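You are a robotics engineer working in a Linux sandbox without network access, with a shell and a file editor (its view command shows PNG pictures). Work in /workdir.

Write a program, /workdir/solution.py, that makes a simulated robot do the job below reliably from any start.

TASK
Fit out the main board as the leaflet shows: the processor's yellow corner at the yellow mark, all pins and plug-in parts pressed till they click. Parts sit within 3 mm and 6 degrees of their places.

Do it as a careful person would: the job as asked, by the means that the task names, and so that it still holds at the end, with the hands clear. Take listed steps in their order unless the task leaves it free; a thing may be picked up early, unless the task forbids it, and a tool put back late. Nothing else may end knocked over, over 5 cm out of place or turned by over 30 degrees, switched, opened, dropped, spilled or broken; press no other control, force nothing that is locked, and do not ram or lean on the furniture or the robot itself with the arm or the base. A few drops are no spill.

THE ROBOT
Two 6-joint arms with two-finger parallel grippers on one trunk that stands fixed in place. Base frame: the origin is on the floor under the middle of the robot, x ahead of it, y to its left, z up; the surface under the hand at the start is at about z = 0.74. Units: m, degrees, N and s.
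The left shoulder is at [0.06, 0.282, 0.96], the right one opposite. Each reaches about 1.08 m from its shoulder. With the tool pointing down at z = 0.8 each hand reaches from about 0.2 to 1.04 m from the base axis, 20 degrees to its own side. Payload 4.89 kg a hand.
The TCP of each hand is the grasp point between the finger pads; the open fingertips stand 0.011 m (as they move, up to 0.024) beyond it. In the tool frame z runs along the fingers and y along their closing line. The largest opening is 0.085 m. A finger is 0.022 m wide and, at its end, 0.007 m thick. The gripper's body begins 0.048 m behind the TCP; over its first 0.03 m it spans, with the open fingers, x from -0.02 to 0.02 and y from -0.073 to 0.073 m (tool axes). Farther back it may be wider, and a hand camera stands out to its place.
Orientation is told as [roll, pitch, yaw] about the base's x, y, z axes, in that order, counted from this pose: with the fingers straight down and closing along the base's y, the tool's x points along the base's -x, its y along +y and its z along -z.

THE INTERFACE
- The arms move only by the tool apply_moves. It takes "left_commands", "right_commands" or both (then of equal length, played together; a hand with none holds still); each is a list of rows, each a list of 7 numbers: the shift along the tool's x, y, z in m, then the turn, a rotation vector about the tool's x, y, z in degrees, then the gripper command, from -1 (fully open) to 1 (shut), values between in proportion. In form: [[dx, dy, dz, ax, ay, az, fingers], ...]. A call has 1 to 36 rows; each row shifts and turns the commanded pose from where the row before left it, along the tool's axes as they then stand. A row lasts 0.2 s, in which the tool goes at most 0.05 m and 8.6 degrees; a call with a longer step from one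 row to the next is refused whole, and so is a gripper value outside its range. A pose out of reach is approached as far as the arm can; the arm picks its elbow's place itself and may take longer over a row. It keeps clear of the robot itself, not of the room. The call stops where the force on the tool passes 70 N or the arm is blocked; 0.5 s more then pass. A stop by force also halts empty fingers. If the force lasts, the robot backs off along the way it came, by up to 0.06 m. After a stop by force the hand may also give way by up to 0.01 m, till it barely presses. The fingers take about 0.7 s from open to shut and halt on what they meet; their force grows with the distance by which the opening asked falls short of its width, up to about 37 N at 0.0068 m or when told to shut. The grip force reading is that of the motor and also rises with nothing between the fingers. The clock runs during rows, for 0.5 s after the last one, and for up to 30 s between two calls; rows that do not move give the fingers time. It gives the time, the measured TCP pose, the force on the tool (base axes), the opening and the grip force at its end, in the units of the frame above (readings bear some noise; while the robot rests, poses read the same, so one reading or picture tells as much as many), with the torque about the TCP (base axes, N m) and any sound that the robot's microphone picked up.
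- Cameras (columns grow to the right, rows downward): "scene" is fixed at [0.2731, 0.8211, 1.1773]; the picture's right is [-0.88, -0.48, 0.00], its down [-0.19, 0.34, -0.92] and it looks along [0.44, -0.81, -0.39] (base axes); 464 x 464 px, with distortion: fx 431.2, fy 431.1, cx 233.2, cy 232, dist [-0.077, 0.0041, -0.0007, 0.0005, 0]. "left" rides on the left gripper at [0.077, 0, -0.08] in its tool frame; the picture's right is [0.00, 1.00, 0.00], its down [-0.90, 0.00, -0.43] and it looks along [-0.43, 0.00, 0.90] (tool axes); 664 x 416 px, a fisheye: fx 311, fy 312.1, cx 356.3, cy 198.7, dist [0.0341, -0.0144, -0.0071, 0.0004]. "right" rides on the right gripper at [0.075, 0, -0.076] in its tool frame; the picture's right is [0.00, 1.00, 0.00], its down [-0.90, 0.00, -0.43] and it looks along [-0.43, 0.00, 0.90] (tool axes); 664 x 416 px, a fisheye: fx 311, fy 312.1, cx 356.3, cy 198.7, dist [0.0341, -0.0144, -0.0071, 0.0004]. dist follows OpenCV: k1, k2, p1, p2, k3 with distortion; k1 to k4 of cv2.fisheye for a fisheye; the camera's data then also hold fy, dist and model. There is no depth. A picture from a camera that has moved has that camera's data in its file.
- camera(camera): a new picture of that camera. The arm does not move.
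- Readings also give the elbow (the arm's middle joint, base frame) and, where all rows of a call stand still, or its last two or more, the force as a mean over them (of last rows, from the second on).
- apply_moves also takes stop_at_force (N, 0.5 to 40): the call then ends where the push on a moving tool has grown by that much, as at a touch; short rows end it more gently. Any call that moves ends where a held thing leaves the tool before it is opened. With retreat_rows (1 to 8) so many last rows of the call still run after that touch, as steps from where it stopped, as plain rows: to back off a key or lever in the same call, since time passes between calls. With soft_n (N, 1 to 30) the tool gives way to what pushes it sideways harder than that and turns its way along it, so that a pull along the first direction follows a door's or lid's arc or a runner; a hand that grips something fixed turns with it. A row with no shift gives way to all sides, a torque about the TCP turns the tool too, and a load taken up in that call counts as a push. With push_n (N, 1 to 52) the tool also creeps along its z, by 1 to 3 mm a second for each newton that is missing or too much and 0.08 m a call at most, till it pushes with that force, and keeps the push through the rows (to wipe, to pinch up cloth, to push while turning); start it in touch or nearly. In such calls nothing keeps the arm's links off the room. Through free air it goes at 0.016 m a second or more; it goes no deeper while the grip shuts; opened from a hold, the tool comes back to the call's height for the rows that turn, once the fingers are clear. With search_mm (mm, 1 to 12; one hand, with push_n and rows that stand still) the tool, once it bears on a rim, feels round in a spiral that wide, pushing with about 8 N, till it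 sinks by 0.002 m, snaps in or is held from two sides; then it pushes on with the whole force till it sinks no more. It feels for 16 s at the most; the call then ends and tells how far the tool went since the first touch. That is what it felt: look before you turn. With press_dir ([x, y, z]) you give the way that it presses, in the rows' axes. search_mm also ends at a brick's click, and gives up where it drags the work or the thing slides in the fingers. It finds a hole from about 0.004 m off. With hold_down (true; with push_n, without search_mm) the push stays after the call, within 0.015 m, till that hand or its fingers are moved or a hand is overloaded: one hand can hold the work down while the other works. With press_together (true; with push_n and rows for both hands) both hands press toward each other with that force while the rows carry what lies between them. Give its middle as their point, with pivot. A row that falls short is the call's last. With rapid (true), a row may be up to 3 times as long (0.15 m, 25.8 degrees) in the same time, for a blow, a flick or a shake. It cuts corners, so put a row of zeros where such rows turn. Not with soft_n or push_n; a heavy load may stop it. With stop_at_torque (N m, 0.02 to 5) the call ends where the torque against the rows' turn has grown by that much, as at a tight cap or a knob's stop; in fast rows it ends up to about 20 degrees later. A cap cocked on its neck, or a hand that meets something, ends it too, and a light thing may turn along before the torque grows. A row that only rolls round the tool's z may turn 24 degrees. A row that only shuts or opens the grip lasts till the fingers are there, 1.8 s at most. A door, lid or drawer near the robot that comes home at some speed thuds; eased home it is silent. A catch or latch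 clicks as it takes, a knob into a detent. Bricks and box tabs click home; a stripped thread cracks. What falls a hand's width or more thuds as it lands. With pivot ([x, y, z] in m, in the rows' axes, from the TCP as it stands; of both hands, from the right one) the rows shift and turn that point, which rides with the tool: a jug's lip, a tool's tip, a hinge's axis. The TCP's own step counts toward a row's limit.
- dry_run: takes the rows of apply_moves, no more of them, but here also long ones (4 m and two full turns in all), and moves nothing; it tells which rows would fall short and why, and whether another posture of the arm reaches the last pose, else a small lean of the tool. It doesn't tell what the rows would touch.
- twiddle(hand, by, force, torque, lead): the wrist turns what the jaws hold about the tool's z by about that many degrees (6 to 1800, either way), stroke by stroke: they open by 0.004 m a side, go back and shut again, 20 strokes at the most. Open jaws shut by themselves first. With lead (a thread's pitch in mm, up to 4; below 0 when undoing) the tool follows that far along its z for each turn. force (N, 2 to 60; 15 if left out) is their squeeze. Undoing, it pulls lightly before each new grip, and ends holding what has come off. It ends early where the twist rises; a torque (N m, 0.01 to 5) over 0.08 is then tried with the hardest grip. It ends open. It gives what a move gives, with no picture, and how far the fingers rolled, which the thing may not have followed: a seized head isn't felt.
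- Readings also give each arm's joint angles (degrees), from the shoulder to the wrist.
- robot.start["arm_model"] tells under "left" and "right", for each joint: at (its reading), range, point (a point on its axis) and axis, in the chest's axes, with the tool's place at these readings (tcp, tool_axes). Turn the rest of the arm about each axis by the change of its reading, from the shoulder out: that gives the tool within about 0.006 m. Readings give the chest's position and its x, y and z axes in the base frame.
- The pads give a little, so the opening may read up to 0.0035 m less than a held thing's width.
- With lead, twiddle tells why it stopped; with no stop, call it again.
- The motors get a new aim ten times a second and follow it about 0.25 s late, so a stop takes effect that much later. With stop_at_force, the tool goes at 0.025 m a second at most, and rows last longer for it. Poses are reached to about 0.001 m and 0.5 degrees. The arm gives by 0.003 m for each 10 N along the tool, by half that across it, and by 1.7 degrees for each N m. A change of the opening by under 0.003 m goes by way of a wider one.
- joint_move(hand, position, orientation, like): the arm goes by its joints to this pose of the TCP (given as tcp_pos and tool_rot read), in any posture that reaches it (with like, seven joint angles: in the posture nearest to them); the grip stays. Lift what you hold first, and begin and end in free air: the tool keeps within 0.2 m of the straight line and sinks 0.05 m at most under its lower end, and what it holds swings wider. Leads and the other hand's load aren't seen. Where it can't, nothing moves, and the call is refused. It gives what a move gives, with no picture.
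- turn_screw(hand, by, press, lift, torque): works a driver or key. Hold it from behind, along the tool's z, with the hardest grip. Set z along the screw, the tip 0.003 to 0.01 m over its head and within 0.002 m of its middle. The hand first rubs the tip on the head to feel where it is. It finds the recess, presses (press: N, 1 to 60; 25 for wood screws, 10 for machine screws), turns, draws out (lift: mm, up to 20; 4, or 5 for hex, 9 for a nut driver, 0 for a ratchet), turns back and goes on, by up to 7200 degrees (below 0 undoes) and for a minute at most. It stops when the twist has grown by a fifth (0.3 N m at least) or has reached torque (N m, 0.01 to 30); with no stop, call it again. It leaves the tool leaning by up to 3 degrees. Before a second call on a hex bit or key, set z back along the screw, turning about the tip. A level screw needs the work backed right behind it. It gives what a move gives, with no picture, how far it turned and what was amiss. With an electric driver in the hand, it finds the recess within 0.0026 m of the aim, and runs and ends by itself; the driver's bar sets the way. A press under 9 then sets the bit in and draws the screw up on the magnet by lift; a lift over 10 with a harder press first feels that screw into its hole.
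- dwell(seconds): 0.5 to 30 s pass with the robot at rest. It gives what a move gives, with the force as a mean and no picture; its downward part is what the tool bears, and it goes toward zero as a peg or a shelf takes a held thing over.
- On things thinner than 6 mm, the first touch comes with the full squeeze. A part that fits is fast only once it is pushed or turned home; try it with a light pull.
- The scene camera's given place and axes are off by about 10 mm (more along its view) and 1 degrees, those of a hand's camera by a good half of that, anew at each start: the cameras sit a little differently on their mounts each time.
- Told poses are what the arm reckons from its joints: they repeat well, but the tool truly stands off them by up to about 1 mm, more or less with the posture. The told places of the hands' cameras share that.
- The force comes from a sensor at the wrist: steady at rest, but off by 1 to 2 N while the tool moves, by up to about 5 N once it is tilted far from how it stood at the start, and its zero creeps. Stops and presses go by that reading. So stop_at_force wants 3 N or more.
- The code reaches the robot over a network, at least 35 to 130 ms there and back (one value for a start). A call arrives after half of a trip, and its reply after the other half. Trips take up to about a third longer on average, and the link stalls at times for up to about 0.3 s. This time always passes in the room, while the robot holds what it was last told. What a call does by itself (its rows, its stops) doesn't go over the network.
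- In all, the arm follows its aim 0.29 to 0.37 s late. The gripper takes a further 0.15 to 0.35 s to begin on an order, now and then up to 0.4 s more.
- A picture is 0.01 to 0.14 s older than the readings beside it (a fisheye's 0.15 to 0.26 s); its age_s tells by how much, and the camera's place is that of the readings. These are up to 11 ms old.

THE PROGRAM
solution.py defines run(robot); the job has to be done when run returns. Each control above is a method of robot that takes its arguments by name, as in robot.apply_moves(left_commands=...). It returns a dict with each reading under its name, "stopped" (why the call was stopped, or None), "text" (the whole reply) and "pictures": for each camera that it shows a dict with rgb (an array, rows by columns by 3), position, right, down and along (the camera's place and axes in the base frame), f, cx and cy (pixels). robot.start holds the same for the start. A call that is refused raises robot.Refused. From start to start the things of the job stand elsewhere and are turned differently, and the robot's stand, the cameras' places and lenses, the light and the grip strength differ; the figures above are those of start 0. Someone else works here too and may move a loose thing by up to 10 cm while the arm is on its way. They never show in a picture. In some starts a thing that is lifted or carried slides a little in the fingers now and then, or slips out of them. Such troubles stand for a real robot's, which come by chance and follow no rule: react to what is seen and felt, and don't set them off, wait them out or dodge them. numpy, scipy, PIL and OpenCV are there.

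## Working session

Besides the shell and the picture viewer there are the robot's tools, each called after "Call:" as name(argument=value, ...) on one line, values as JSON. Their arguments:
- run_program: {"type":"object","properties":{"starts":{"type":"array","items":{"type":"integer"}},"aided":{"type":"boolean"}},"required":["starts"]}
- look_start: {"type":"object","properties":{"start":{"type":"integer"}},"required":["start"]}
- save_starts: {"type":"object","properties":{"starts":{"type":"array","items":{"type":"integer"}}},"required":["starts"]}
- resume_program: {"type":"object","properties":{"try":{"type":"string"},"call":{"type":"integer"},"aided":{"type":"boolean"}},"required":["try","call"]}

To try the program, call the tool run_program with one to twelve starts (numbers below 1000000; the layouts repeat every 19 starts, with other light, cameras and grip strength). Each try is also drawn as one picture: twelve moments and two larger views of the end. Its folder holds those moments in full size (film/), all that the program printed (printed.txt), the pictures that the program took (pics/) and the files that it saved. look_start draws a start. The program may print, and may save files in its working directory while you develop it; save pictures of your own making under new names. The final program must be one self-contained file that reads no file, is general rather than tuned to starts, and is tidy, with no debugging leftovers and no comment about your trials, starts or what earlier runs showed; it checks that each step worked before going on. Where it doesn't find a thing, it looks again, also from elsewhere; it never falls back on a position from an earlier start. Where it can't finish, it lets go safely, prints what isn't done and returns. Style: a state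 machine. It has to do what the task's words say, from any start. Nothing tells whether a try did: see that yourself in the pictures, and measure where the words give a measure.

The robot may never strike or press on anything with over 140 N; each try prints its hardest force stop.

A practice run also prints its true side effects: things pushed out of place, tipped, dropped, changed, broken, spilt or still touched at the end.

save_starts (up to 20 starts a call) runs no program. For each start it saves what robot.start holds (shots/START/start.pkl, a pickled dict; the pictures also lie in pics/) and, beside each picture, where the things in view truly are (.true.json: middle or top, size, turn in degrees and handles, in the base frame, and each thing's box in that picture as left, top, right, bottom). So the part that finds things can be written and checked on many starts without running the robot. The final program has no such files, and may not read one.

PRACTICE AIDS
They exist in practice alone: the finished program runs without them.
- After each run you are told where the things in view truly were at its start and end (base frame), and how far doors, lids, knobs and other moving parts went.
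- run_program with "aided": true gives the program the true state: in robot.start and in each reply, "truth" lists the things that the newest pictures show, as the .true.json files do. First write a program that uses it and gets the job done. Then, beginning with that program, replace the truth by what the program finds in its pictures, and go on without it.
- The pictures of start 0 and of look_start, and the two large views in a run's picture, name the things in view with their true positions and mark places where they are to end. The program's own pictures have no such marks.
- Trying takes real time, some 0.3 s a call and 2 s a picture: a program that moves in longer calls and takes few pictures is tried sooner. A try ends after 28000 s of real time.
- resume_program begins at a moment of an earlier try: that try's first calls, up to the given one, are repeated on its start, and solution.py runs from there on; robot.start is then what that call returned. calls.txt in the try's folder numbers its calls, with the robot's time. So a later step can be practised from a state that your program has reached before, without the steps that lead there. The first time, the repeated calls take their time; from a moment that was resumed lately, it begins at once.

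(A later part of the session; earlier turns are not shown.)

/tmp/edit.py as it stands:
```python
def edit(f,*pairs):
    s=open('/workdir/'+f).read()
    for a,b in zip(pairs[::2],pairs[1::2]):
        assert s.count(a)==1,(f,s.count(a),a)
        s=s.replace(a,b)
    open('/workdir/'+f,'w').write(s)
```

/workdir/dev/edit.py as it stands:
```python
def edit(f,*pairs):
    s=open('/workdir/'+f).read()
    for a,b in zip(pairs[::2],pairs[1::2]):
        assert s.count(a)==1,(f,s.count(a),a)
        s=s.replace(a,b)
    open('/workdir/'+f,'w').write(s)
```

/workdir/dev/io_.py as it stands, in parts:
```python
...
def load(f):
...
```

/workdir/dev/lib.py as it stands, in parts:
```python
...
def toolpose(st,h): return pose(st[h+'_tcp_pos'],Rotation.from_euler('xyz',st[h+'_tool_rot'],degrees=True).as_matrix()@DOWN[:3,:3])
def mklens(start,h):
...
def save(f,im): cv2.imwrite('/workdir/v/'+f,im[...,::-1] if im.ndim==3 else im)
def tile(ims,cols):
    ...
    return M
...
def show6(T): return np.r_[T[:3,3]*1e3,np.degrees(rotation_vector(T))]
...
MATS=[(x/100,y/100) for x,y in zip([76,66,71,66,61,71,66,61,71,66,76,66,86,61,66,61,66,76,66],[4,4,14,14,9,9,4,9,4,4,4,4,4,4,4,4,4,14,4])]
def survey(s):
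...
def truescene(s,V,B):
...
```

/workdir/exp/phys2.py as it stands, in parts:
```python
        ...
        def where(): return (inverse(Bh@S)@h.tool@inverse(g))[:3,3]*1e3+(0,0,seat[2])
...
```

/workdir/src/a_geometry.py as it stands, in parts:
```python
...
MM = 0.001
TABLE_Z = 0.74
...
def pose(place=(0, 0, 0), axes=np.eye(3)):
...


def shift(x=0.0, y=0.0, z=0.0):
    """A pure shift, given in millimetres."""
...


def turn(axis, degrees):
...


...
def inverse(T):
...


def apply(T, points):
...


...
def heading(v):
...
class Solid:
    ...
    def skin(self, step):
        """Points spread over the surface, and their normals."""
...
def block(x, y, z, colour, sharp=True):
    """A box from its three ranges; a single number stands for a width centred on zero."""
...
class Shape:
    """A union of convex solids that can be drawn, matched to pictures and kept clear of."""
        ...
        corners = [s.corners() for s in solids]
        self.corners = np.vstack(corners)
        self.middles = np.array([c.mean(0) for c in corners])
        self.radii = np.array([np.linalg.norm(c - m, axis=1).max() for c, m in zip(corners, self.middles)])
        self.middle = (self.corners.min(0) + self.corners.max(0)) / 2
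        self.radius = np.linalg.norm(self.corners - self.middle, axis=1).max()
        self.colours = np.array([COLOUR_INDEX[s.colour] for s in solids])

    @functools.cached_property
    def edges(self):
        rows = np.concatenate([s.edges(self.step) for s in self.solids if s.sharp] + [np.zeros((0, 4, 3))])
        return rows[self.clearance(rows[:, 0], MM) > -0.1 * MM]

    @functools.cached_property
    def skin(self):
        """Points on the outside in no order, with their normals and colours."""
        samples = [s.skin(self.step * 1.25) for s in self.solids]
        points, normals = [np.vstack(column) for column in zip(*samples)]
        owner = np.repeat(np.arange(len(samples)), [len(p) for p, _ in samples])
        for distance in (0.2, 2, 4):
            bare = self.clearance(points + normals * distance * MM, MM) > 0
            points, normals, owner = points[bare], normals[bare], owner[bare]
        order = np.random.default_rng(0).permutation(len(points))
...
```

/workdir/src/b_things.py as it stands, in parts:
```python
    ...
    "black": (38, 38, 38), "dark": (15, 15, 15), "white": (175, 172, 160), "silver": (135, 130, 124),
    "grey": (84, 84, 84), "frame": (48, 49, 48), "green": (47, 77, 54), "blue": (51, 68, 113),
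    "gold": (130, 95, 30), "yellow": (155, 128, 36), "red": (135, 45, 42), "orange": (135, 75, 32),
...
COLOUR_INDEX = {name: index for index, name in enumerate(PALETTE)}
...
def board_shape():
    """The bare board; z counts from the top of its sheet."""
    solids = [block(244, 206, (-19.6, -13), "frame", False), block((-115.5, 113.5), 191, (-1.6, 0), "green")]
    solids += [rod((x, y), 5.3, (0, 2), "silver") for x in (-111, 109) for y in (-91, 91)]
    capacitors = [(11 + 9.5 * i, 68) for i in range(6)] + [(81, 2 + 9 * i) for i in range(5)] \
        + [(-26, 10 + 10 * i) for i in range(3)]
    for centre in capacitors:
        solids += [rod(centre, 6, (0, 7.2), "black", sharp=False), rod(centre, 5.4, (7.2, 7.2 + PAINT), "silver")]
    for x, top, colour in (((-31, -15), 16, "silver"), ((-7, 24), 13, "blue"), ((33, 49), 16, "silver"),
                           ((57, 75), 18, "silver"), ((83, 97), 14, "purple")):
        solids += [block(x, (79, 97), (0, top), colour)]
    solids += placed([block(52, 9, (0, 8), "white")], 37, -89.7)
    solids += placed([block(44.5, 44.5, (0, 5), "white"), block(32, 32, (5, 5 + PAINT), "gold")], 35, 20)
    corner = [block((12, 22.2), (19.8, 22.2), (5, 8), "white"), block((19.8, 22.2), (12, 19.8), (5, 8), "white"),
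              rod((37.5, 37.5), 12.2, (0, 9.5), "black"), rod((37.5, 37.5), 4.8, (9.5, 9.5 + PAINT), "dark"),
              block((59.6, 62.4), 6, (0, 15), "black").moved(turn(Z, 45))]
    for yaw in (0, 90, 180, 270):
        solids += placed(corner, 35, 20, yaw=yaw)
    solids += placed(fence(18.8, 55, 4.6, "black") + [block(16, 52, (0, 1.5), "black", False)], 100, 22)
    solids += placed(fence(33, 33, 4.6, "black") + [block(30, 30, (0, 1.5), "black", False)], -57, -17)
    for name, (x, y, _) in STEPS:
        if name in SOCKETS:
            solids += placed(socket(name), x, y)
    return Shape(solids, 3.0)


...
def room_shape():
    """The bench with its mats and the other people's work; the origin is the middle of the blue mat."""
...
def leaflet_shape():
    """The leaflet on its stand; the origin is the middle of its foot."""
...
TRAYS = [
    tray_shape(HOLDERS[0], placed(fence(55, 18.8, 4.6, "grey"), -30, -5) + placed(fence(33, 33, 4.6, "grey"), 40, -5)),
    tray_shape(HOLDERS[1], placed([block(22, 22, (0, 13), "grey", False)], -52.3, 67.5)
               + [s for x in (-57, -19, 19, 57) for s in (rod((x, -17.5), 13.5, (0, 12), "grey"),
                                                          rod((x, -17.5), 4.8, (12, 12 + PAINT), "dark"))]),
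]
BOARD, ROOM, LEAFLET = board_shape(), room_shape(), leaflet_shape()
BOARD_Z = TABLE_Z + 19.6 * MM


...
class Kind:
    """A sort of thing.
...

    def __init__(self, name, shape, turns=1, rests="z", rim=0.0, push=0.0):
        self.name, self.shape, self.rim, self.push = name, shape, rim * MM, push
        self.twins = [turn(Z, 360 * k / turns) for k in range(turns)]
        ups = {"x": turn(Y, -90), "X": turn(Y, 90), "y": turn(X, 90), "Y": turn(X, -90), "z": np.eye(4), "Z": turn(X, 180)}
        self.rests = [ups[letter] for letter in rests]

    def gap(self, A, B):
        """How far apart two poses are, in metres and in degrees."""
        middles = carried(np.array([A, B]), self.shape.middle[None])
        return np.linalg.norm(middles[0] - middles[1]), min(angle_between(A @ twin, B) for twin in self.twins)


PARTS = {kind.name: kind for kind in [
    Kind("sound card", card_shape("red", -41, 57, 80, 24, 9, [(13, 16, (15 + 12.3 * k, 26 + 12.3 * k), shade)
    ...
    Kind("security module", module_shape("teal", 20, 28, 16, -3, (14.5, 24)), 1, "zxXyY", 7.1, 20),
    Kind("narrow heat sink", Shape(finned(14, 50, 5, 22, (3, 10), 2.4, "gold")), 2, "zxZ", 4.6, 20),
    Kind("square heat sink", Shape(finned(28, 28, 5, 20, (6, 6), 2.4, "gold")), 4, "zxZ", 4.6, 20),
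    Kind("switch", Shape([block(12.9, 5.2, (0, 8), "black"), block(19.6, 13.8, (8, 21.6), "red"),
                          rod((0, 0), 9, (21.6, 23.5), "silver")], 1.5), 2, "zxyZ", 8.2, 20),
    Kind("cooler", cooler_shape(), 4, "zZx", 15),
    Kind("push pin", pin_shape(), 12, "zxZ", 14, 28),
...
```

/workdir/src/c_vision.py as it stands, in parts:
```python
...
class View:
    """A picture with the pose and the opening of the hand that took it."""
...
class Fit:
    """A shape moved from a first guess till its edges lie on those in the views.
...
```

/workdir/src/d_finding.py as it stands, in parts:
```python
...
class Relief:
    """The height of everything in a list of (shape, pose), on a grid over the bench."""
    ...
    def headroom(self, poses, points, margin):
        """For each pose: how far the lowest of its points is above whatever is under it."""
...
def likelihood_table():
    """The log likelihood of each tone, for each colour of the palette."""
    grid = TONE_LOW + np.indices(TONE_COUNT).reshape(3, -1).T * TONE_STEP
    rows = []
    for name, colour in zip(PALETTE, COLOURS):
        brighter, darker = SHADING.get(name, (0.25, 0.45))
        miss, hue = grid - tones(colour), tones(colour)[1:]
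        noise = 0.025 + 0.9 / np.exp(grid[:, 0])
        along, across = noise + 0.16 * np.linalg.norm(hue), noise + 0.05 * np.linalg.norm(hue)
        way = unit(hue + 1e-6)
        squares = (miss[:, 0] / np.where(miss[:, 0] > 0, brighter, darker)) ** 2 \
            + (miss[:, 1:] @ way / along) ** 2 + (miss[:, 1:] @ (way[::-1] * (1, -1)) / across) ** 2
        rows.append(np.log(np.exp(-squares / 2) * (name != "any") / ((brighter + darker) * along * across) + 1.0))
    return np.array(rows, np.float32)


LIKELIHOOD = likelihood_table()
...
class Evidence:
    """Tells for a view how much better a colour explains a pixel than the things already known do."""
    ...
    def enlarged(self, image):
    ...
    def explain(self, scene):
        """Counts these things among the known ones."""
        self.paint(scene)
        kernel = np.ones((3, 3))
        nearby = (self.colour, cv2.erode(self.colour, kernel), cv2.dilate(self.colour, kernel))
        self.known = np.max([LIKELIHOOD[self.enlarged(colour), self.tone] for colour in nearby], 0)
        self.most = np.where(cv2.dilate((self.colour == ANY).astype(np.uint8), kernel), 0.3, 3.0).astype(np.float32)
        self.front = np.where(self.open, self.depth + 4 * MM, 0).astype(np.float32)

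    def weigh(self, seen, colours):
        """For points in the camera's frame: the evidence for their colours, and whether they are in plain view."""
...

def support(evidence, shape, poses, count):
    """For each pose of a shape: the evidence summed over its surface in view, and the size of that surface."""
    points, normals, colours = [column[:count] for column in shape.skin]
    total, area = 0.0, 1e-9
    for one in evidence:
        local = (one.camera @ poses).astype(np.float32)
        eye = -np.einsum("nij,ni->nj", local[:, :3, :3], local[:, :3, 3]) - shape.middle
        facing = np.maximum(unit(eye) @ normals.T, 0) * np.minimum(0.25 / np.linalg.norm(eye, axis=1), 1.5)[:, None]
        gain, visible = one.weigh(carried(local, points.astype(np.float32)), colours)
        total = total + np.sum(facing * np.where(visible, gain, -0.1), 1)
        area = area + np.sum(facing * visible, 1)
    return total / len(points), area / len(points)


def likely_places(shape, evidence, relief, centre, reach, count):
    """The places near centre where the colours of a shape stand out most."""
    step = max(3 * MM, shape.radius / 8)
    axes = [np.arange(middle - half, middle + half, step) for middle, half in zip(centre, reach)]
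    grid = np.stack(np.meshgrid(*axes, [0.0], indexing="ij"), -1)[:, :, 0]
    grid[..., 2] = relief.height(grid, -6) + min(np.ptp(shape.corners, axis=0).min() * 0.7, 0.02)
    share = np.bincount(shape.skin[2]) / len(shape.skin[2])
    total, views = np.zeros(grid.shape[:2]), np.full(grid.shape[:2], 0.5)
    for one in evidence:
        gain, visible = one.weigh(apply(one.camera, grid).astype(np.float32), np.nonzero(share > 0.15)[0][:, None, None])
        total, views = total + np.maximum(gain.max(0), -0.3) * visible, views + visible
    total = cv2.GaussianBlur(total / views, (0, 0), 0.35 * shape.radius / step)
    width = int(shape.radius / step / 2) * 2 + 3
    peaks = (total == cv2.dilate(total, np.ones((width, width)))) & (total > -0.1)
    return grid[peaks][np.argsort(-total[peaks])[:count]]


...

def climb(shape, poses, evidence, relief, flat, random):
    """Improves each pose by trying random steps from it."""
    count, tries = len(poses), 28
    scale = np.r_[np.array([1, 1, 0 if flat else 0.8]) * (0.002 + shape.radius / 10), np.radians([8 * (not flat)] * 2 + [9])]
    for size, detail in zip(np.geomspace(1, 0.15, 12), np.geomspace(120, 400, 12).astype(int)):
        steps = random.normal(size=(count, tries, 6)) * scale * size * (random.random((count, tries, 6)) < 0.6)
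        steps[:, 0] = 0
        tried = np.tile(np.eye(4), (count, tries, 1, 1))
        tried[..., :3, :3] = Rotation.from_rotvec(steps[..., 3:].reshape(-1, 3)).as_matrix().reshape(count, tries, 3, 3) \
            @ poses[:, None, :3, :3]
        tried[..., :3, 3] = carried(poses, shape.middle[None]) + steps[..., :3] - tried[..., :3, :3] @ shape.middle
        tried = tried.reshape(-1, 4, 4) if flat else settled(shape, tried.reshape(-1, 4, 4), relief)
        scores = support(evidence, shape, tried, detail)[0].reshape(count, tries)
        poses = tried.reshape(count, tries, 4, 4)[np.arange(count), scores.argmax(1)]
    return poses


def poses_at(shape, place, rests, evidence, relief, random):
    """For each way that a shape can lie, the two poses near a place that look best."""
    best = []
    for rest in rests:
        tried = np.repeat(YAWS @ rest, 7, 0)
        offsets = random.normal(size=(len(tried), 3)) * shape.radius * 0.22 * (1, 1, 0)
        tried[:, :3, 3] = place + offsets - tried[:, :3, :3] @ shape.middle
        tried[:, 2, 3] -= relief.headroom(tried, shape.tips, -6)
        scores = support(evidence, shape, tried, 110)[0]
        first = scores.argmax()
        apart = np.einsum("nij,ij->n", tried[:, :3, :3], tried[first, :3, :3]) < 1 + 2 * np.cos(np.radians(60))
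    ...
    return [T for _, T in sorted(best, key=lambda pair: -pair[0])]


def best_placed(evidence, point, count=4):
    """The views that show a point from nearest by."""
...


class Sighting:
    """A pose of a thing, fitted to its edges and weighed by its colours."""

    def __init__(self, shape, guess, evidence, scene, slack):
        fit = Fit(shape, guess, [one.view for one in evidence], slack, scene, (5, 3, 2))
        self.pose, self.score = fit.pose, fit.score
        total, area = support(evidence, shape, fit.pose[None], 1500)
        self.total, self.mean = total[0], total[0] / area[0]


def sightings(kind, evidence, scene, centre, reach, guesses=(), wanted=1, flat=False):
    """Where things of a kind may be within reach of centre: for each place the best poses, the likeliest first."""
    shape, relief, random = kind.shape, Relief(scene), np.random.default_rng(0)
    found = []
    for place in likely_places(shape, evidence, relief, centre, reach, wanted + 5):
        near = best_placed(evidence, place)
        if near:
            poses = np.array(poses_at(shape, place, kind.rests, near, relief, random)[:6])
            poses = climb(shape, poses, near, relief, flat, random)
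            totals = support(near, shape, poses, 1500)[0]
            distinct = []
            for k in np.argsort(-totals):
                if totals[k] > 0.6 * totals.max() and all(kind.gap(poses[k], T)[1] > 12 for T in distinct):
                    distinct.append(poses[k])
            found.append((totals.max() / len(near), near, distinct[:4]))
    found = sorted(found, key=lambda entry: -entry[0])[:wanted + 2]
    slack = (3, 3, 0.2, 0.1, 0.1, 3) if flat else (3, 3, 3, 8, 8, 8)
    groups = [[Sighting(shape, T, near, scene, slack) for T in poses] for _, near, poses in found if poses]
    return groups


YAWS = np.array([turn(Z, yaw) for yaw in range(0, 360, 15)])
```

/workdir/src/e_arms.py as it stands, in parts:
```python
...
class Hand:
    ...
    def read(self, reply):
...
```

```bash
cd /workdir && cat > /tmp/e.py <<'E'
exec(open('/workdir/dev/edit.py').read())
s=open('/workdir/src/d_finding.py').read()
a=s.index('class Sighting:')
s=s[:a]+'''class Sighting:
    """A pose of a thing, fitted to its edges and weighed by its colours."""

    def __init__(self, kind, guess, evidence, scene):
        slack = (5, 5, 0.2, 0.1, 0.1, 3) if kind.flat else (3, 3, 3, 8, 8, 8)
        fit = Fit(kind.shape, guess, [one.view for one in evidence], slack, scene, (8, 4, 2) if kind.flat else (5, 3, 2))
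        total, area = support(evidence, kind.shape, fit.pose[None], 1500)
        self.pose, self.score = fit.pose, fit.score
        self.merit = fit.score + 0.1 * np.clip(total[0] / area[0], -2, 1.5) - 0.1 * (fit.pose[2, 2] < -0.5)


def best_sighting(kind, guesses, evidence, scene):
    """The best of the poses that some guesses lead to; rows of fins are also tried one place along."""
    best = None
    for guess in guesses:
        sighting = Sighting(kind, guess, evidence, scene)
        best = max(best or sighting, sighting, key=lambda s: s.merit)
        if best.score < 0.12:
            return best
    for slip in kind.slips:
        best = max(best, Sighting(kind, best.pose @ slip, evidence, scene), key=lambda s: s.merit)
    return best


def guesses_at(kind, place, evidence, relief):
    """The distinct poses near a place that suit the colours best."""
    random = np.random.default_rng(0)
    poses = climb(kind, np.array(poses_at(kind, place, evidence, relief, random)[:6]), evidence, relief, random)
    totals = support(evidence, kind.shape, poses, 1500)[0]
    distinct = []
    for k in np.argsort(-totals):
        if totals[k] > max(0.6 * totals.max(), 0) and all(kind.gap(poses[k], T)[1] > 12 for T in distinct):
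            distinct.append(poses[k])
    return distinct[:4]


def search(kind, evidence, scene, centre, reach, expected=()):
    """The best sighting of a thing within reach of centre, or None; the expected poses are tried first."""
    relief = Relief([] if kind.flat else scene)
    sightings = []
    for guess in expected:
        near = best_placed(evidence, apply(guess, kind.shape.middle))
        if near:
            sightings.append(best_sighting(kind, [guess], near, scene))
    for place in likely_places(kind.shape, evidence, relief, centre, reach, 14):
        if any(sighting.merit > kind.sure for sighting in sightings):
            break
        near = best_placed(evidence, place)
        guesses = guesses_at(kind, place, near, relief) if near else []
        if guesses:
            sightings.append(best_sighting(kind, guesses, near, scene))
    return max(sightings, key=lambda s: s.merit, default=None)


YAWS = np.array([turn(Z, yaw) for yaw in range(0, 360, 15)])
'''
open('/workdir/src/d_finding.py','w').write(s)
edit('src/d_finding.py','''def climb(shape, poses, evidence, relief, flat, random):
    """Improves each pose by trying random steps from it."""
    count, tries = len(poses), 28''','''def climb(kind, poses, evidence, relief, random):
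    """Improves each pose by trying random steps from it."""
    shape, flat, count, tries = kind.shape, kind.flat, len(poses), 28''',
'''def poses_at(shape, place, rests, evidence, relief, random):
    """For each way that a shape can lie, the two poses near a place that look best."""
    best = []
    for rest in rests:''','''def poses_at(kind, place, evidence, relief, random):
    """For each way that a thing can lie, the two poses near a place that look best."""
    shape, best = kind.shape, []
    for rest in kind.rests:''',
'''np.ones((width, width))''','''np.ones((width, width))''','''int(shape.radius / step / 2) * 2 + 3''','''int(shape.radius / step / 3) * 2 + 3''')
edit('src/b_things.py','''rim=0.0, push=0.0):
        self.name, self.shape, self.rim, self.push = name, shape, rim * MM, push
''','''rim=0.0, push=0.0, pitch=0.0):
        self.name, self.shape, self.rim, self.push = name, shape, rim * MM, push
        self.flat, self.sure = rests == "z", 0.55
        self.slips = [shift(*step) for step in ((pitch, 0), (-pitch, 0), (0, pitch), (0, -pitch)) if pitch]
''','2, "zxZ", 4.6, 20)','2, "zxZ", 4.6, 20, 5.5)','4, "zxZ", 4.6, 20)','4, "zxZ", 4.6, 20, 5.1)','"zZx", 15)','"zZx", 15, 0, 5.95)',
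'''BOARD, ROOM, LEAFLET = board_shape(), room_shape(), leaflet_shape()
''','''BOARD, ROOM, LEAFLET = board_shape(), room_shape(), leaflet_shape()
BENCH, MATS_SHAPE = Shape(ROOM.solids[:1], 50.0), Shape(ROOM.solids[1:4], 12.0)
''')
E
python3 /tmp/e.py; cat > /tmp/a.py <<'E'
exec(open('/workdir/dev/lib.py').read())
for s in map(int,sys.argv[1:]):
    st=pickle.load(open(f'/workdir/shots/{s}/start.pkl','rb'))
    V0=[View(st['pictures'][h]['rgb'],mklens(st,h),toolpose(st,h),0.085) for h in('left','right')]
    V,lens,B=survey(s); true=truescene(s,V,B); t=time.time()
    sc=[(BENCH,pose((0.7,0,TABLE_Z-0.001)))]
    E=[Evidence(v,sc) for v in V0]
    r=search(Kind('mats',MATS_SHAPE),E,sc,(0.7,0.05),(0.3,0.3))
    print(s,'mat %.2f %.2f'%(r.score,r.merit),show6(inverse(true[0][1])@r.pose)[[0,1,5]],end=' ')
    sc=[(ROOM,r.pose)]; E=[Evidence(v,sc) for v in V[:12]]
    r=Sighting(Kind('mats',MATS_SHAPE),r.pose,E[2:10],[]); print('-> %.2f'%r.score,show6(inverse(true[0][1])@r.pose)[[0,1,5]])
    sc=[(ROOM,r.pose)]; M=r.pose
    for n,sh,T in (('board',BOARD,B),('leaflet',LEAFLET,true[1][1]),('tray0',TRAYS[0],true[3][1]),('tray1',TRAYS[1],true[4][1])):
        r=search(Kind(n,sh),E,sc,M[:2,3] if n!='leaflet' else M[:2,3]+(0.25,0),(0.3,0.4) if n!='leaflet' else (0.05,0.05),[M@shift(178)] if n=='leaflet' else [])
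        print('    ',n,'%.2f %.2f'%(r.score,r.merit),show6(inverse(T)@r.pose)[[0,1,5]].round(1),end='')
        sc.append((sh,r.pose))
        for e in E: e.explain(sc[-1:])
    print(' %.1fs'%(time.time()-t))
E
(python3 /tmp/a.py 0 1 2 3 4 5 6 7 8 9 > /tmp/o1 2>&1 & python3 /tmp/a.py 10 11 12 13 14 15 16 17 18 > /tmp/o2 2>&1; wait; cat /tmp/o1 /tmp/o2)
```

```text
0 mat 0.14 0.15 [  -91.4  -1035.59   174.61] -> 0.14 [  -97.82 -1035.31   173.84]
Traceback (most recent call last):
  File "/tmp/a.py", line 15, in <module>
    print('    ',n,'%.2f %.2f'%(r.score,r.merit),show6(inverse(T)@r.pose)[[0,1,5]].round(1),end='')
                                ^^^^^^^
AttributeError: 'NoneType' object has no attribute 'score'
Traceback (most recent call last):
  File "/tmp/a.py", line 9, in <module>
    print(s,'mat %.2f %.2f'%(r.score,r.merit),show6(inverse(true[0][1])@r.pose)[[0,1,5]],end=' ')
                             ^^^^^^^
AttributeError: 'NoneType' object has no attribute 'score'
```

```bash
cd /workdir && sed -i 's/Shape(ROOM.solids\[1:4\], 12.0)/Shape(ROOM.solids[1:2], 8.0)/' src/b_things.py && sed -i "s/    print(s,'mat/    if r.pose[0,0]<0: r.pose=r.pose@turn(Z,180)\n    print(s,'mat/" /tmp/a.py && (python3 /tmp/a.py 0 1 2 3 4 5 6 7 8 9 > /tmp/o1 2>&1 & python3 /tmp/a.py 10 11 12 13 14 15 16 17 18 > /tmp/o2 2>&1; wait; cat /tmp/o1 /tmp/o2)
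```

```text
Traceback (most recent call last):
  File "/tmp/a.py", line 9, in <module>
    if r.pose[0,0]<0: r.pose=r.pose@turn(Z,180)
       ^^^^^^
AttributeError: 'NoneType' object has no attribute 'pose'
Traceback (most recent call last):
  File "/tmp/a.py", line 9, in <module>
    if r.pose[0,0]<0: r.pose=r.pose@turn(Z,180)
       ^^^^^^
AttributeError: 'NoneType' object has no attribute 'pose'
```

```bash
cd /workdir && cat > /tmp/b.py <<'E'
exec(open('/workdir/dev/lib.py').read())
s=0
st=pickle.load(open(f'/workdir/shots/{s}/start.pkl','rb'))
V0=[View(st['pictures'][h]['rgb'],mklens(st,h),toolpose(st,h),0.085) for h in('left','right')]
sc=[(BENCH,pose((0.7,0,TABLE_Z-0.001)))]
E=[Evidence(v,sc) for v in V0]; k=Kind('mats',MATS_SHAPE); R=Relief([])
print([e.gain for e in E],len(k.shape.skin[0]))
P=likely_places(k.shape,E,R,(0.7,0.05),(0.3,0.3),14); print(P)
for p in P:
    near=best_placed(E,p); print(len(near)); g=poses_at(k,p,near,R,np.random.default_rng(0)); print(support(near,k.shape,np.array(g),500))
ims=[]
for e in E:
    def ev(n): return np.clip(LIKELIHOOD[COLOUR_INDEX[n],e.tone]-e.known,-2.5,e.enlarged(e.most))*e.enlarged(e.open)
    ims+=[e.view.rgb,np.dstack([np.clip(ev(n)*80,0,255) for n in ('grey mat','green mat','blue mat')]).astype(np.uint8)]
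save('o.png',tile(ims,2))
E
python3 /tmp/b.py
```

```text
[array([1.15, 1.09, 1.13], dtype=float32), array([1.02, 1.01, 1.08], dtype=float32)] 4224
[[ 0.94 -0.11  0.74]
 [ 0.99  0.34  0.74]]
1
(array([-0.04, -0.06]), array([0.11, 0.1 ]))
1
(array([-0.06, -0.07]), array([0.07, 0.09]))
```

View /workdir/v/o.png

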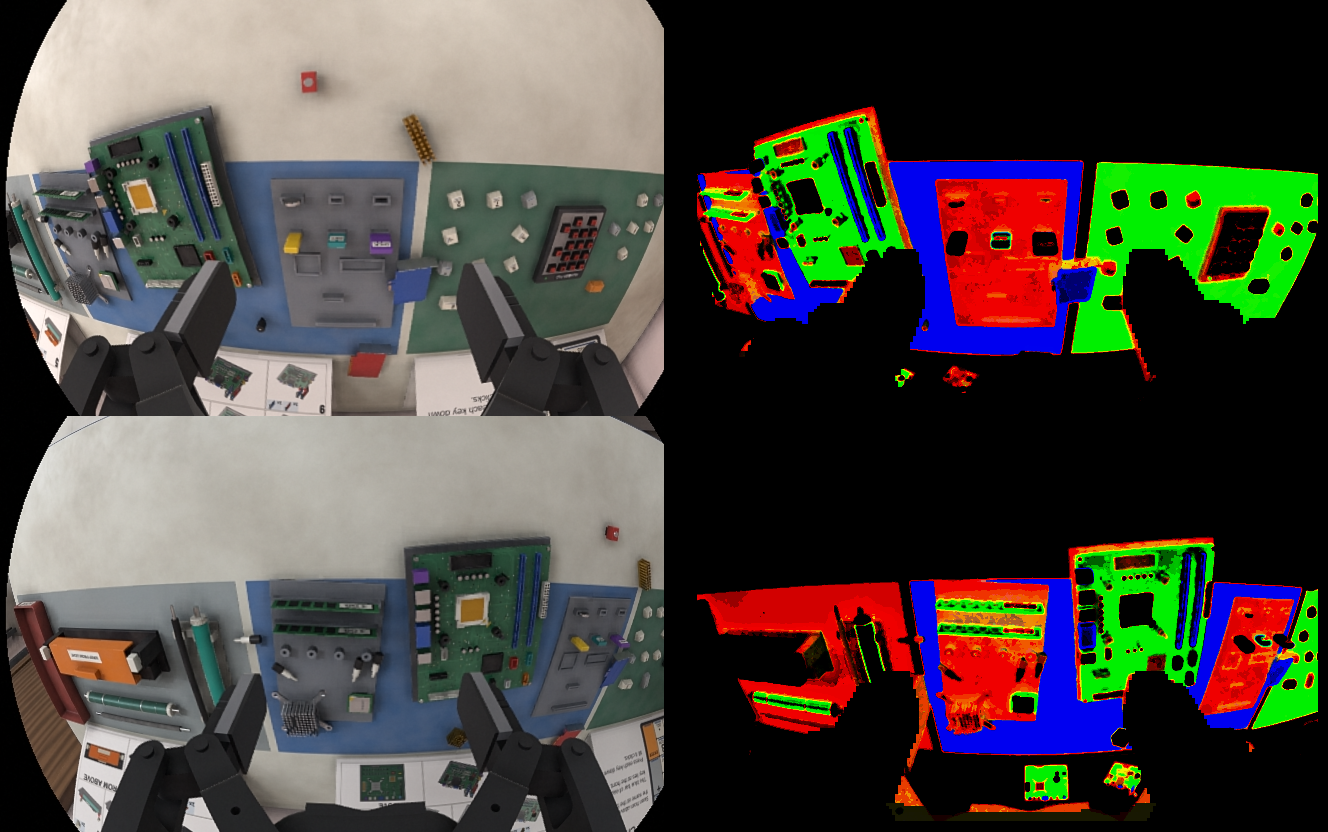

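```bash
cd /workdir && sed -i 's/Shape(ROOM.solids\[1:2\], 8.0)/Shape(ROOM.solids[1:4], 8.0)/' src/b_things.py && cat > /tmp/e.py <<'E'
exec(open('/workdir/dev/edit.py').read())
edit('src/d_finding.py','''YAWS = np''','''def find_mats(views):
    """Slides the row of mats over the bench till it lies on their colours."""
    evidence = [Evidence(view, [(BENCH, pose((0.7, 0, TABLE_Z - MM)))]) for view in views]
    poses = np.array([pose((x, y, TABLE_Z)) for x in np.arange(0.45, 1.05, 0.015) for y in np.arange(-0.3, 0.4, 0.015)])
    best = np.argsort(-support(evidence, MATS.shape, poses, 500)[0])[:3]
    return best_sighting(MATS, climb(MATS, poses[best], evidence, None, np.random.default_rng(0)), evidence, [])


YAWS = np''')
edit('src/b_things.py','''BENCH, MATS_SHAPE = Shape(ROOM.solids[:1], 50.0), Shape(ROOM.solids[1:4], 8.0)
''','''BENCH = Shape(ROOM.solids[:1], 50.0)
''','''PARTS = {kind''','''MATS = Kind("mats", Shape(ROOM.solids[1:4], 8.0))
PARTS = {kind''')
E
python3 /tmp/e.py; sed -i 's/\bMATS\b/MATXY/g' dev/lib.py; sed -i "s/    E=\[Evidence(v,sc) for v in V0\]//; s/r=search(Kind('mats',MATS_SHAPE),E,sc,(0.7,0.05),(0.3,0.3))/r=find_mats(V0)/; s/Kind('mats',MATS_SHAPE)/MATS/" /tmp/a.py;  (python3 /tmp/a.py 0 1 2 3 4 5 6 7 8 9 > /tmp/o1 2>&1 & python3 /tmp/a.py 10 11 12 13 14 15 16 17 18 > /tmp/o2 2>&1; wait; cat /tmp/o1 /tmp/o2)
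```

```text
0 mat 0.39 0.44 [ 3.22 -5.28  0.13] -> 0.60 [ 0.46 -0.19 -0.05]
     board 0.08 0.14 [-22.7 166.   89. ]Traceback (most recent call last):
  File "/tmp/a.py", line 16, in <module>
    print('    ',n,'%.2f %.2f'%(r.score,r.merit),show6(inverse(T)@r.pose)[[0,1,5]].round(1),end='')
                                ^^^^^^^
AttributeError: 'NoneType' object has no attribute 'score'
10 mat 0.29 0.32 [ 0.41 39.19  0.13] -> 0.29 [ 0.55 40.16  0.07]
     board 0.05 0.12 [-126.1    6.2  176.4]Traceback (most recent call last):
  File "/tmp/a.py", line 16, in <module>
    print('    ',n,'%.2f %.2f'%(r.score,r.merit),show6(inverse(T)@r.pose)[[0,1,5]].round(1),end='')
                                ^^^^^^^
AttributeError: 'NoneType' object has no attribute 'score'
```

```bash
cd /workdir && cat > /tmp/e.py <<'E'
exec(open('/workdir/dev/edit.py').read())
s=open('/workdir/src/d_finding.py').read()
a=s.index('def poses_at'); b=s.index('def best_placed')
s=s[:a]+'''def distinct(kind, poses, scores, degrees, count):
    """The best of some poses, leaving out those that are turned much like a better one."""
    chosen = []
    while len(chosen) < count and np.isfinite(scores).any():
        chosen.append(poses[scores.argmax()])
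        scores = np.where(kind.turn_between(chosen[-1], poses) > degrees, scores, -np.inf)
    return np.array(chosen)


'''+s[b:]
a=s.index('def guesses_at'); b=s.index('def search')
s=s[:a]+'''def guesses_at(kind, place, evidence, relief):
    """The distinct poses near a place that suit the colours best."""
    shape, random = kind.shape, np.random.default_rng(0)
    poses = np.repeat([yaw @ rest for rest in kind.rests for yaw in YAWS], 20 if kind.flat else 7, 0)
    offsets = random.normal(size=(len(poses), 3)) * shape.radius * 0.22 * (1, 1, 0)
    poses[:, :3, 3] = place + offsets - poses[:, :3, :3] @ shape.middle
    poses[:, 2, 3] -= relief.headroom(poses, shape.tips, -6)
    poses = distinct(kind, poses, support(evidence, shape, poses, 120)[0], 50, 7)
    poses = climb(kind, poses, evidence, relief, random)
    totals = support(evidence, shape, poses, 1500)[0]
    return list(distinct(kind, poses, np.where(totals > max(0.6 * totals.max(), 0), totals, -np.inf), 12, 4))


'''+s[b:]
a=s.index('    poses = np.array([pose((x, y, TABLE_Z))'); b=s.index('\n\nYAWS')
s=s[:a]+'''    best = pose((0.75, 0.05, TABLE_Z))
    for step, count in ((12, 28), (3, 6)):
        offsets = np.arange(-count, count + 1) * step
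        poses = np.array([best @ shift(x, y) for x in offsets for y in offsets])
        best = poses[support(evidence, MATS.shape, poses, 25000 // count // 2)[0].argmax()]
    return Sighting(MATS, best, evidence, [])
'''+s[b:]
s=s.replace('''        if best.score < 0.12:
            return best
    for slip in kind.slips:''','''    for slip in kind.slips if best.score > 0.15 else []:''')
open('/workdir/src/d_finding.py','w').write(s)
s=open('/workdir/src/b_things.py').read()
a=s.index('    def gap('); b=s.index('MATS = Kind')
s=s[:a]+'''    def turn_between(self, A, poses):
        """By how many degrees each pose is turned from A or from the nearest of its twins."""
        traces = np.einsum("tij,...ij->...t", (A @ self.twins)[:, :3, :3], poses[..., :3, :3]).max(-1)
        return np.degrees(np.arccos(np.clip((traces - 1) / 2, -1, 1)))


'''+s[b:]
s=s.replace('self.twins = [turn(Z, 360 * k / turns) for k in range(turns)]','self.twins = np.array([turn(Z, 360 * k / turns) for k in range(turns)])')
s=s.replace('''MATS = Kind("mats", Shape(ROOM.solids[1:4], 8.0))''','''MATS = Kind("mats", Shape([block(364, 670, (-0.2, 0), "table", False), block(334, 640, (0, 0.2), "blue mat"),
                           block(334, (335, 400), (0, 0.2), "green mat"), block(334, (-400, -335), (0, 0.2), "grey mat")], 6.0))''')
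open('/workdir/src/b_things.py','w').write(s)
E
python3 /tmp/e.py; (python3 /tmp/a.py 0 1 2 3 4 5 6 7 8 9 > /tmp/o1 2>&1 & python3 /tmp/a.py 10 11 12 13 14 15 16 17 18 > /tmp/o2 2>&1; wait; cat /tmp/o1 /tmp/o2)
```

```text
0 mat 0.33 0.35 [ 2.75 -5.17  0.11] -> 0.50 [ 0.38 -0.55 -0.06]
     board 0.62 0.70 [-0.3  0.5  0.1]Traceback (most recent call last):
  File "/tmp/a.py", line 16, in <module>
    print('    ',n,'%.2f %.2f'%(r.score,r.merit),show6(inverse(T)@r.pose)[[0,1,5]].round(1),end='')
                                ^^^^^^^
AttributeError: 'NoneType' object has no attribute 'score'
10 mat 0.33 0.34 [ 0.25 -1.21  0.19] -> 0.52 [ 0.5  -0.23  0.05]
     board 0.06 0.14 [-168.5    9.6  173.4]Traceback (most recent call last):
  File "/tmp/a.py", line 16, in <module>
    print('    ',n,'%.2f %.2f'%(r.score,r.merit),show6(inverse(T)@r.pose)[[0,1,5]].round(1),end='')
                                ^^^^^^^
AttributeError: 'NoneType' object has no attribute 'score'
```

```bash
cd /workdir && cat > /tmp/b.py <<'E'
exec(open('/workdir/dev/lib.py').read())
s=10
V,lens,B=survey(s); true=truescene(s,V,B); sc=true[:1]; E=[Evidence(v,sc) for v in V[:12]]
k=Kind('board',BOARD); R=Relief([]); print(B[:3,3],heading(B[:3,0]))
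P=likely_places(k.shape,E,R,MATXY[s],(0.3,0.4),14); print(P)
for p in P:
    near=best_placed(E,p); print(len(near),support(near,k.shape,B[None],1500),support(near,k.shape,B[None],120)); g=guesses_at(k,p,near,R); print(support(near,k.shape,np.array(g),1500),[show6(inverse(B)@x) for x in g])
E
python3 /tmp/b.py
```

```text
[0.72 0.05 0.76] -86.30894582929066
[[ 0.72 -0.18  0.76]
 [ 0.72  0.24  0.76]
 [ 0.72  0.1   0.76]
 [ 0.94  0.02  0.76]
 [ 1.04 -0.36  0.76]]
4 (array([1.05]), array([1.29])) (array([1.52]), array([1.25]))
(array([0.93, 0.59, 0.57]), array([1.51, 1.5 , 1.43])) [array([177.68, -25.28,   0.79,   0.1 ,  -0.  ,   5.9 ]), array([196.12,  -5.48,   0.83,   0.09,  -0.05,  65.13]), array([206.85, -27.05,   0.79,   0.08,  -0.08,  97.93])]
4 (array([0.78]), array([1.07])) (array([0.87]), array([0.96]))
(array([1.39, 0.96, 0.88]), array([1.46, 1.42, 1.32])) [array([-170.49,    9.09,    0.87,    0.01,   -0.15,  174.05]), array([-180.57,   -5.88,    0.85,    0.1 ,   -0.  ,    4.32]), array([-196.34,  -18.34,    0.83,    0.09,   -0.06,   71.71])]
4 (array([1.1]), array([1.4])) (array([1.49]), array([1.3]))
(array([0.89, 0.76, 0.58]), array([1.26, 1.18, 1.33])) [array([-126.38,    4.85,    0.86,    0.01,   -0.15,  177.2 ]), array([-156.01,    1.57,    0.86,    0.1 ,    0.01,   -2.98]), array([-120.39,   17.96,    0.89,    0.02,    0.14, -163.6 ])]
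4 (array([1.1]), array([1.4])) (array([1.49]), array([1.3]))Traceback (most recent call last):
  File "/tmp/b.py", line 7, in <module>
    near=best_placed(E,p); print(len(near),support(near,k.shape,B[None],1500),support(near,k.shape,B[None],120)); g=guesses_at(k,p,near,R); print(support(near,k.shape,np.array(g),1500),[show6(inverse(B)@x) for x in g])
                                                                                                                                                  ~~~~~~~^^^^^^^^^^^^^^^^^^^^^^^^^^^^^^^
  File "/workdir/src/d_finding.py", line 145, in support
    local = (one.camera @ poses).astype(np.float32)
             ~~~~~~~~~~~^~~~~~~
ValueError: matmul: Input operand 1 has a mismatch in its core dimension 0, with gufunc signature (n?,k),(k,m?)->(n?,m?) (size 0 is different from 4)
```

```bash
cd /workdir && cat > /tmp/e.py <<'E'
exec(open('/workdir/dev/edit.py').read())
edit('src/b_things.py','''    def turn_between''','''    @functools.cached_property
    def skin(self):
        points, normals, colours = self.shape.skin
        shown = (colours != COLOUR_INDEX["any"]) & ((normals[:, 2] > -0.3) | (not self.flat))
        return points[shown].astype(np.float32), normals[shown].astype(np.float32), colours[shown]

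    def turn_between''')
s=open('/workdir/src/d_finding.py').read()
s=s.replace('support(evidence, shape, poses, count)','support(evidence, kind, poses, count)').replace('support(evidence, shape,','support(evidence, kind,').replace('support(evidence, kind.shape,','support(evidence, kind,').replace('support(evidence, MATS.shape,','support(evidence, MATS,')
s=s.replace('for column in shape.skin]','for column in kind.skin]').replace('local[:, :3, 3]) - shape.middle','local[:, :3, 3]) - kind.shape.middle').replace('points.astype(np.float32)), colours','points), colours')
s=s.replace('def likely_places(shape,','def likely_places(kind,').replace('likely_places(kind.shape,','likely_places(kind,').replace('''stand out most."""
    step = max(3 * MM, shape.radius / 8)''','''stand out most."""
    shape = kind.shape
    step = max(3 * MM, shape.radius / 8)''').replace('np.bincount(shape.skin[2]) / len(shape.skin[2])','np.bincount(kind.skin[2]) / len(kind.skin[2])')
s=s.replace('for colour in nearby], 0)','for colour in nearby], 0).clip(1.5)').replace('np.maximum(gain.max(0), -0.3)','np.maximum(gain.max(0), 0)').replace('(total > -0.1)','(total > 0.1)')
s=s.replace('near = best_placed(evidence, apply(guess, kind.shape.middle))','near = best_placed(evidence, guess[:3, 3])')
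open('/workdir/src/d_finding.py','w').write(s)
E
python3 /tmp/e.py; (python3 /tmp/a.py 0 1 2 3 4 5 6 7 8 9 > /tmp/o1 2>&1 & python3 /tmp/a.py 10 11 12 13 14 15 16 17 18 > /tmp/o2 2>&1; wait; cat /tmp/o1 /tmp/o2)
```

```text
0 mat 0.11 0.01 [218.87  -5.29   0.21] -> 0.15 [219.01  -0.57  -0.01]
Traceback (most recent call last):
  File "/tmp/a.py", line 16, in <module>
    print('    ',n,'%.2f %.2f'%(r.score,r.merit),show6(inverse(T)@r.pose)[[0,1,5]].round(1),end='')
                                ^^^^^^^
AttributeError: 'NoneType' object has no attribute 'score'
10 mat 0.26 0.21 [-0.05 89.67  0.3 ] -> 0.26 [ 0.5  94.7   0.09]
     board 0.05 0.06 [-280.3   13.8  -18.9]     leaflet 0.42 0.31 [ 1.3 99.  -2.1]     tray0 0.33 0.42 [  0.2  -0.8 179.9]     tray1 0.25 0.38 [44.7 15.6 90.1] 6.8s
11 mat 0.32 0.31 [ 1.41 36.77  0.2 ] -> 0.30 [ 0.34 36.25  0.09]
Traceback (most recent call last):
  File "/tmp/a.py", line 16, in <module>
    print('    ',n,'%.2f %.2f'%(r.score,r.merit),show6(inverse(T)@r.pose)[[0,1,5]].round(1),end='')
                                ^^^^^^^
AttributeError: 'NoneType' object has no attribute 'score'
```

```bash
cd /workdir && cat > /tmp/e.py <<'E'
s=open('/workdir/src/d_finding.py').read()
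a=s.index('def find_mats'); b=s.index('\n\nYAWS')
s=s[:a]+'''def find_mat(views):
    """The pose of the blue mat: that of the rectangle which holds most blue and least bare bench."""
    evidence = [Evidence(view, [(BENCH, pose((0.7, 0, TABLE_Z - MM)))]) for view in views]
    step = 3
    grid = np.mgrid[250:1250:step, -650:750:step, 0:1][..., 0].transpose(1, 2, 0) * MM + TABLE_Z * Z
    votes = np.zeros(grid.shape[:2])
    for one in evidence:
        blue, bare = [one.weigh(apply(one.camera, grid), COLOUR_INDEX[name]) for name in ("blue mat", "table")]
        votes += blue[1] * ((blue[0] > 1) * 1.0 - (bare[0] > -1))
    votes = cv2.blur(votes, (640 // step, 334 // step), borderType=cv2.BORDER_CONSTANT)
    return Sighting(MATS, pose(grid.reshape(-1, 3)[votes.argmax()]), evidence, [])
'''+s[b:]
s=s.replace('''    """The best sighting of a thing''','''    """The best sighting of a thing''')
open('/workdir/src/d_finding.py','w').write(s)
s=open('/workdir/src/b_things.py').read()
a=s.index('MATS = Kind'); b=s.index('PARTS = {')
s=s[:a]+'MATS = Kind("mats", Shape(ROOM.solids[1:4], 8.0))\n'+s[b:]
open('/workdir/src/b_things.py','w').write(s)
E
python3 /tmp/e.py; sed -i 's/find_mats/find_mat/' /tmp/a.py; sed -i 's/k\.shape/k/g' /tmp/b.py; python3 /tmp/b.py;  (python3 /tmp/a.py 0 1 2 3 4 5 6 7 8 9 > /tmp/o1 2>&1 & python3 /tmp/a.py 10 11 12 13 14 15 16 17 18 > /tmp/o2 2>&1; wait; cat /tmp/o1 /tmp/o2)
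```

```text
[0.72 0.05 0.76] -86.30894582929066
[[ 0.72  0.26  0.76]
 [ 0.72 -0.18  0.76]]
4 (array([-0.38]), array([1.82])) (array([-0.17]), array([1.68]))
(array([0.16]), array([2.25])) [array([-194.17,  -14.78,    0.83,    0.09,   -0.06,   76.2 ])]
4 (array([-0.45]), array([2.19])) (array([0.18]), array([2.1]))
0 mat 0.15 -0.05 [ 490.51 -698.79   -2.34] -> 0.13 [ 489.42 -698.8    -2.16]
Traceback (most recent call last):
  File "/tmp/a.py", line 16, in <module>
    print('    ',n,'%.2f %.2f'%(r.score,r.merit),show6(inverse(T)@r.pose)[[0,1,5]].round(1),end='')
                                ^^^^^^^
AttributeError: 'NoneType' object has no attribute 'score'
10 mat 0.01 -0.19 [-509.26  477.26    0.33] -> 0.00 [-509.26  477.26    0.33]
Traceback (most recent call last):
  File "/tmp/a.py", line 16, in <module>
    print('    ',n,'%.2f %.2f'%(r.score,r.merit),show6(inverse(T)@r.pose)[[0,1,5]].round(1),end='')
                                ^^^^^^^
AttributeError: 'NoneType' object has no attribute 'score'Traceback (most recent call last):
  File "/tmp/b.py", line 7, in <module>
    near=best_placed(E,p); print(len(near),support(near,k,B[None],1500),support(near,k,B[None],120)); g=guesses_at(k,p,near,R); print(support(near,k,np.array(g),1500),[show6(inverse(B)@x) for x in g])
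                                                                                                                                      ~~~~~~~^^^^^^^^^^^^^^^^^^^^^^^^^
  File "/workdir/src/d_finding.py", line 145, in support
    local = (one.camera @ poses).astype(np.float32)
             ~~~~~~~~~~~^~~~~~~
ValueError: matmul: Input operand 1 has a mismatch in its core dimension 0, with gufunc signature (n?,k),(k,m?)->(n?,m?) (size 0 is different from 4)
```

```bash
cd /workdir && cat > /tmp/e.py <<'E'
exec(open('/workdir/dev/edit.py').read())
edit('src/d_finding.py','''        blue, bare = [one.weigh(apply(one.camera, grid), COLOUR_INDEX[name]) for name in ("blue mat", "table")]
        votes += blue[1] * ((blue[0] > 1) * 1.0 - (bare[0] > -1))
''','''        colours = np.array([COLOUR_INDEX[name] for name in ("blue mat", "table", "grey")])
        (blue, bare, grey), visible = one.weigh(apply(one.camera, grid), colours[:, None, None])
        votes += visible * ((blue > 1) - 0.3 * (bare > grey + 1))
''')
E
python3 /tmp/e.py; cat > /tmp/b.py <<'E'
exec(open('/workdir/dev/lib.py').read())
s=10
V,lens,B=survey(s); true=truescene(s,V,B); sc=true[:1]; E=[Evidence(v,sc) for v in V[:12]]
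print(np.array([e.gain for e in E]))
ims=[]
for e in best_placed(E,B[:3,3],2):
    def ev(n): return np.clip(LIKELIHOOD[COLOUR_INDEX[n],e.tone]-e.known,-2.5,e.enlarged(e.most))*e.enlarged(e.open)
    ims+=[e.view.rgb,np.dstack([np.clip(ev(n)*80,0,255) for n in ('frame','green','blue')]).astype(np.uint8)]
save('o.png',tile(ims,2))
E
python3 /tmp/b.py
```

```text
[[1.01 0.96 0.92]
 [0.87 0.81 0.78]
 [0.98 0.93 0.91]
 [0.87 0.81 0.77]
 [0.92 0.88 0.85]
 [0.89 0.83 0.8 ]
 [0.97 0.93 0.9 ]
 [0.87 0.81 0.78]
 [1.04 0.98 0.96]
 [0.96 0.89 0.85]
 [1.15 1.09 1.06]
 [1.05 0.97 0.93]]
```

View /workdir/v/o.png

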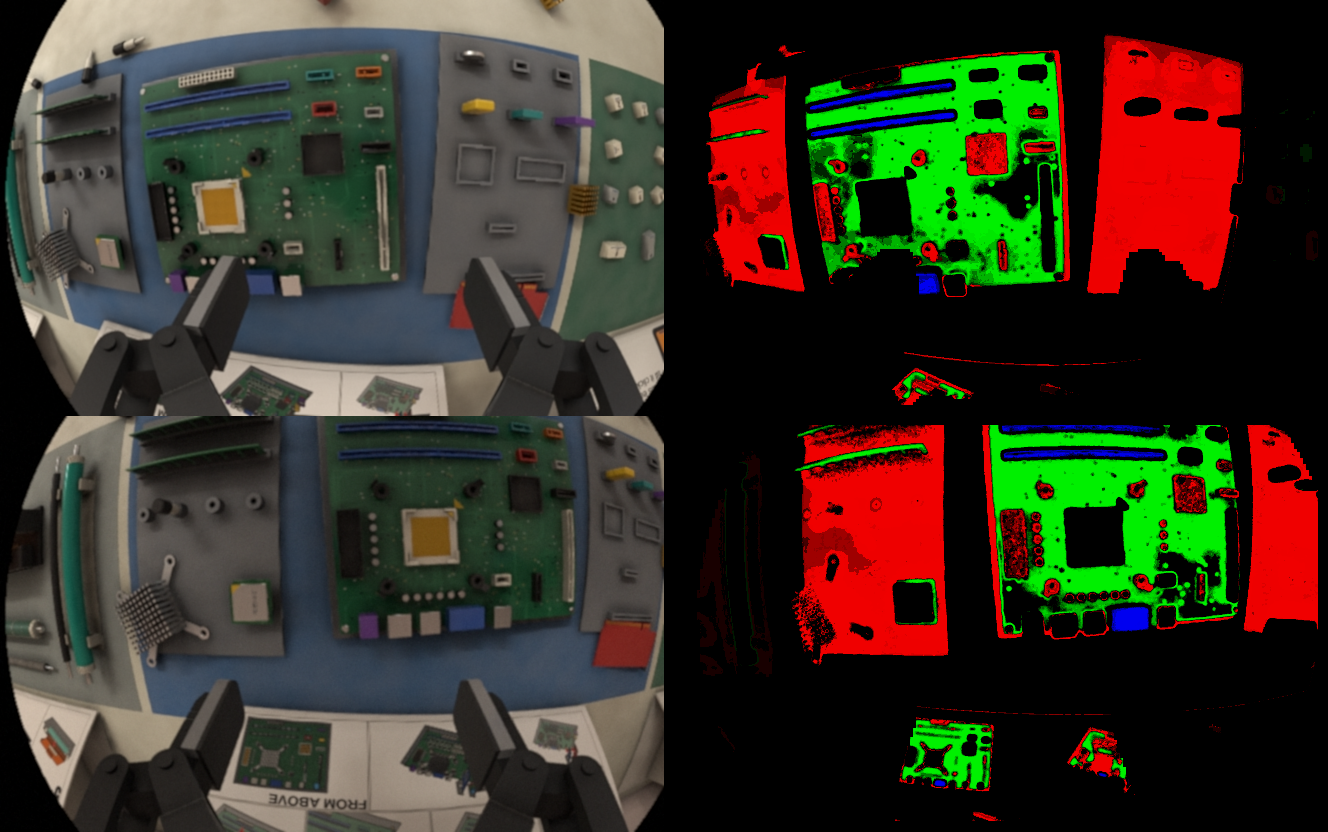

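```bash
cd /workdir && cat > /tmp/e.py <<'E'
exec(open('/workdir/dev/edit.py').read())
edit('src/b_things.py','''block((-115.5, 113.5), 191, (-1.6, 0), "green")]''','''block((-112, 110), 184, (-13, -1.6), "frame", False),
              block((-115.5, 113.5), 191, (-1.6, 0), "green")]''','"green": (47, 77, 54)','"green": (41, 75, 50)')
edit('src/d_finding.py','noise + 0.16 *','noise + 0.2 *')
E
python3 /tmp/e.py; (python3 /tmp/a.py 0 1 2 3 4 5 6 7 8 9 > /tmp/o1 2>&1 & python3 /tmp/a.py 10 11 12 13 14 15 16 17 18 > /tmp/o2 2>&1; wait; cat /tmp/o1 /tmp/o2)
```

```text
0 mat 0.39 0.40 [ 3.21 -5.3   0.13] -> 0.60 [ 0.46 -0.19 -0.05]
     board 0.61 0.69 [-0.3  0.5  0. ]     leaflet 0.64 0.56 [-4.1 -1.1  0.6]     tray0 0.49 0.64 [1.1 0.3 0. ]     tray1 0.27 0.42 [  -0.9    0.1 -179.9] 4.4s
1 mat 0.47 0.48 [-1.01 -4.69 -0.32] -> 0.61 [ 0.91 -0.31 -0.02]
     board 0.52 0.60 [-0.7 -0.7  0. ]     leaflet 0.19 0.14 [-0.6 -1.2  0.2]     tray0 0.34 0.49 [450.6  -3.4  -0.6]     tray1 0.26 0.41 [-450.8    3.4    0.4] 5.7s
2 mat 0.47 0.46 [ -4.59 -12.27  -0.47] -> 0.40 [ 0.53 -4.53 -0.01]
Traceback (most recent call last):
  File "/tmp/a.py", line 16, in <module>
    print('    ',n,'%.2f %.2f'%(r.score,r.merit),show6(inverse(T)@r.pose)[[0,1,5]].round(1),end='')
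                                ^^^^^^^
AttributeError: 'NoneType' object has no attribute 'score'
10 mat 0.38 0.37 [ 0.55 -5.99  0.13] -> 0.59 [ 0.39 -0.13  0.06]
Traceback (most recent call last):
  File "/tmp/a.py", line 16, in <module>
    print('    ',n,'%.2f %.2f'%(r.score,r.merit),show6(inverse(T)@r.pose)[[0,1,5]].round(1),end='')
                                ^^^^^^^
AttributeError: 'NoneType' object has no attribute 'score'
```

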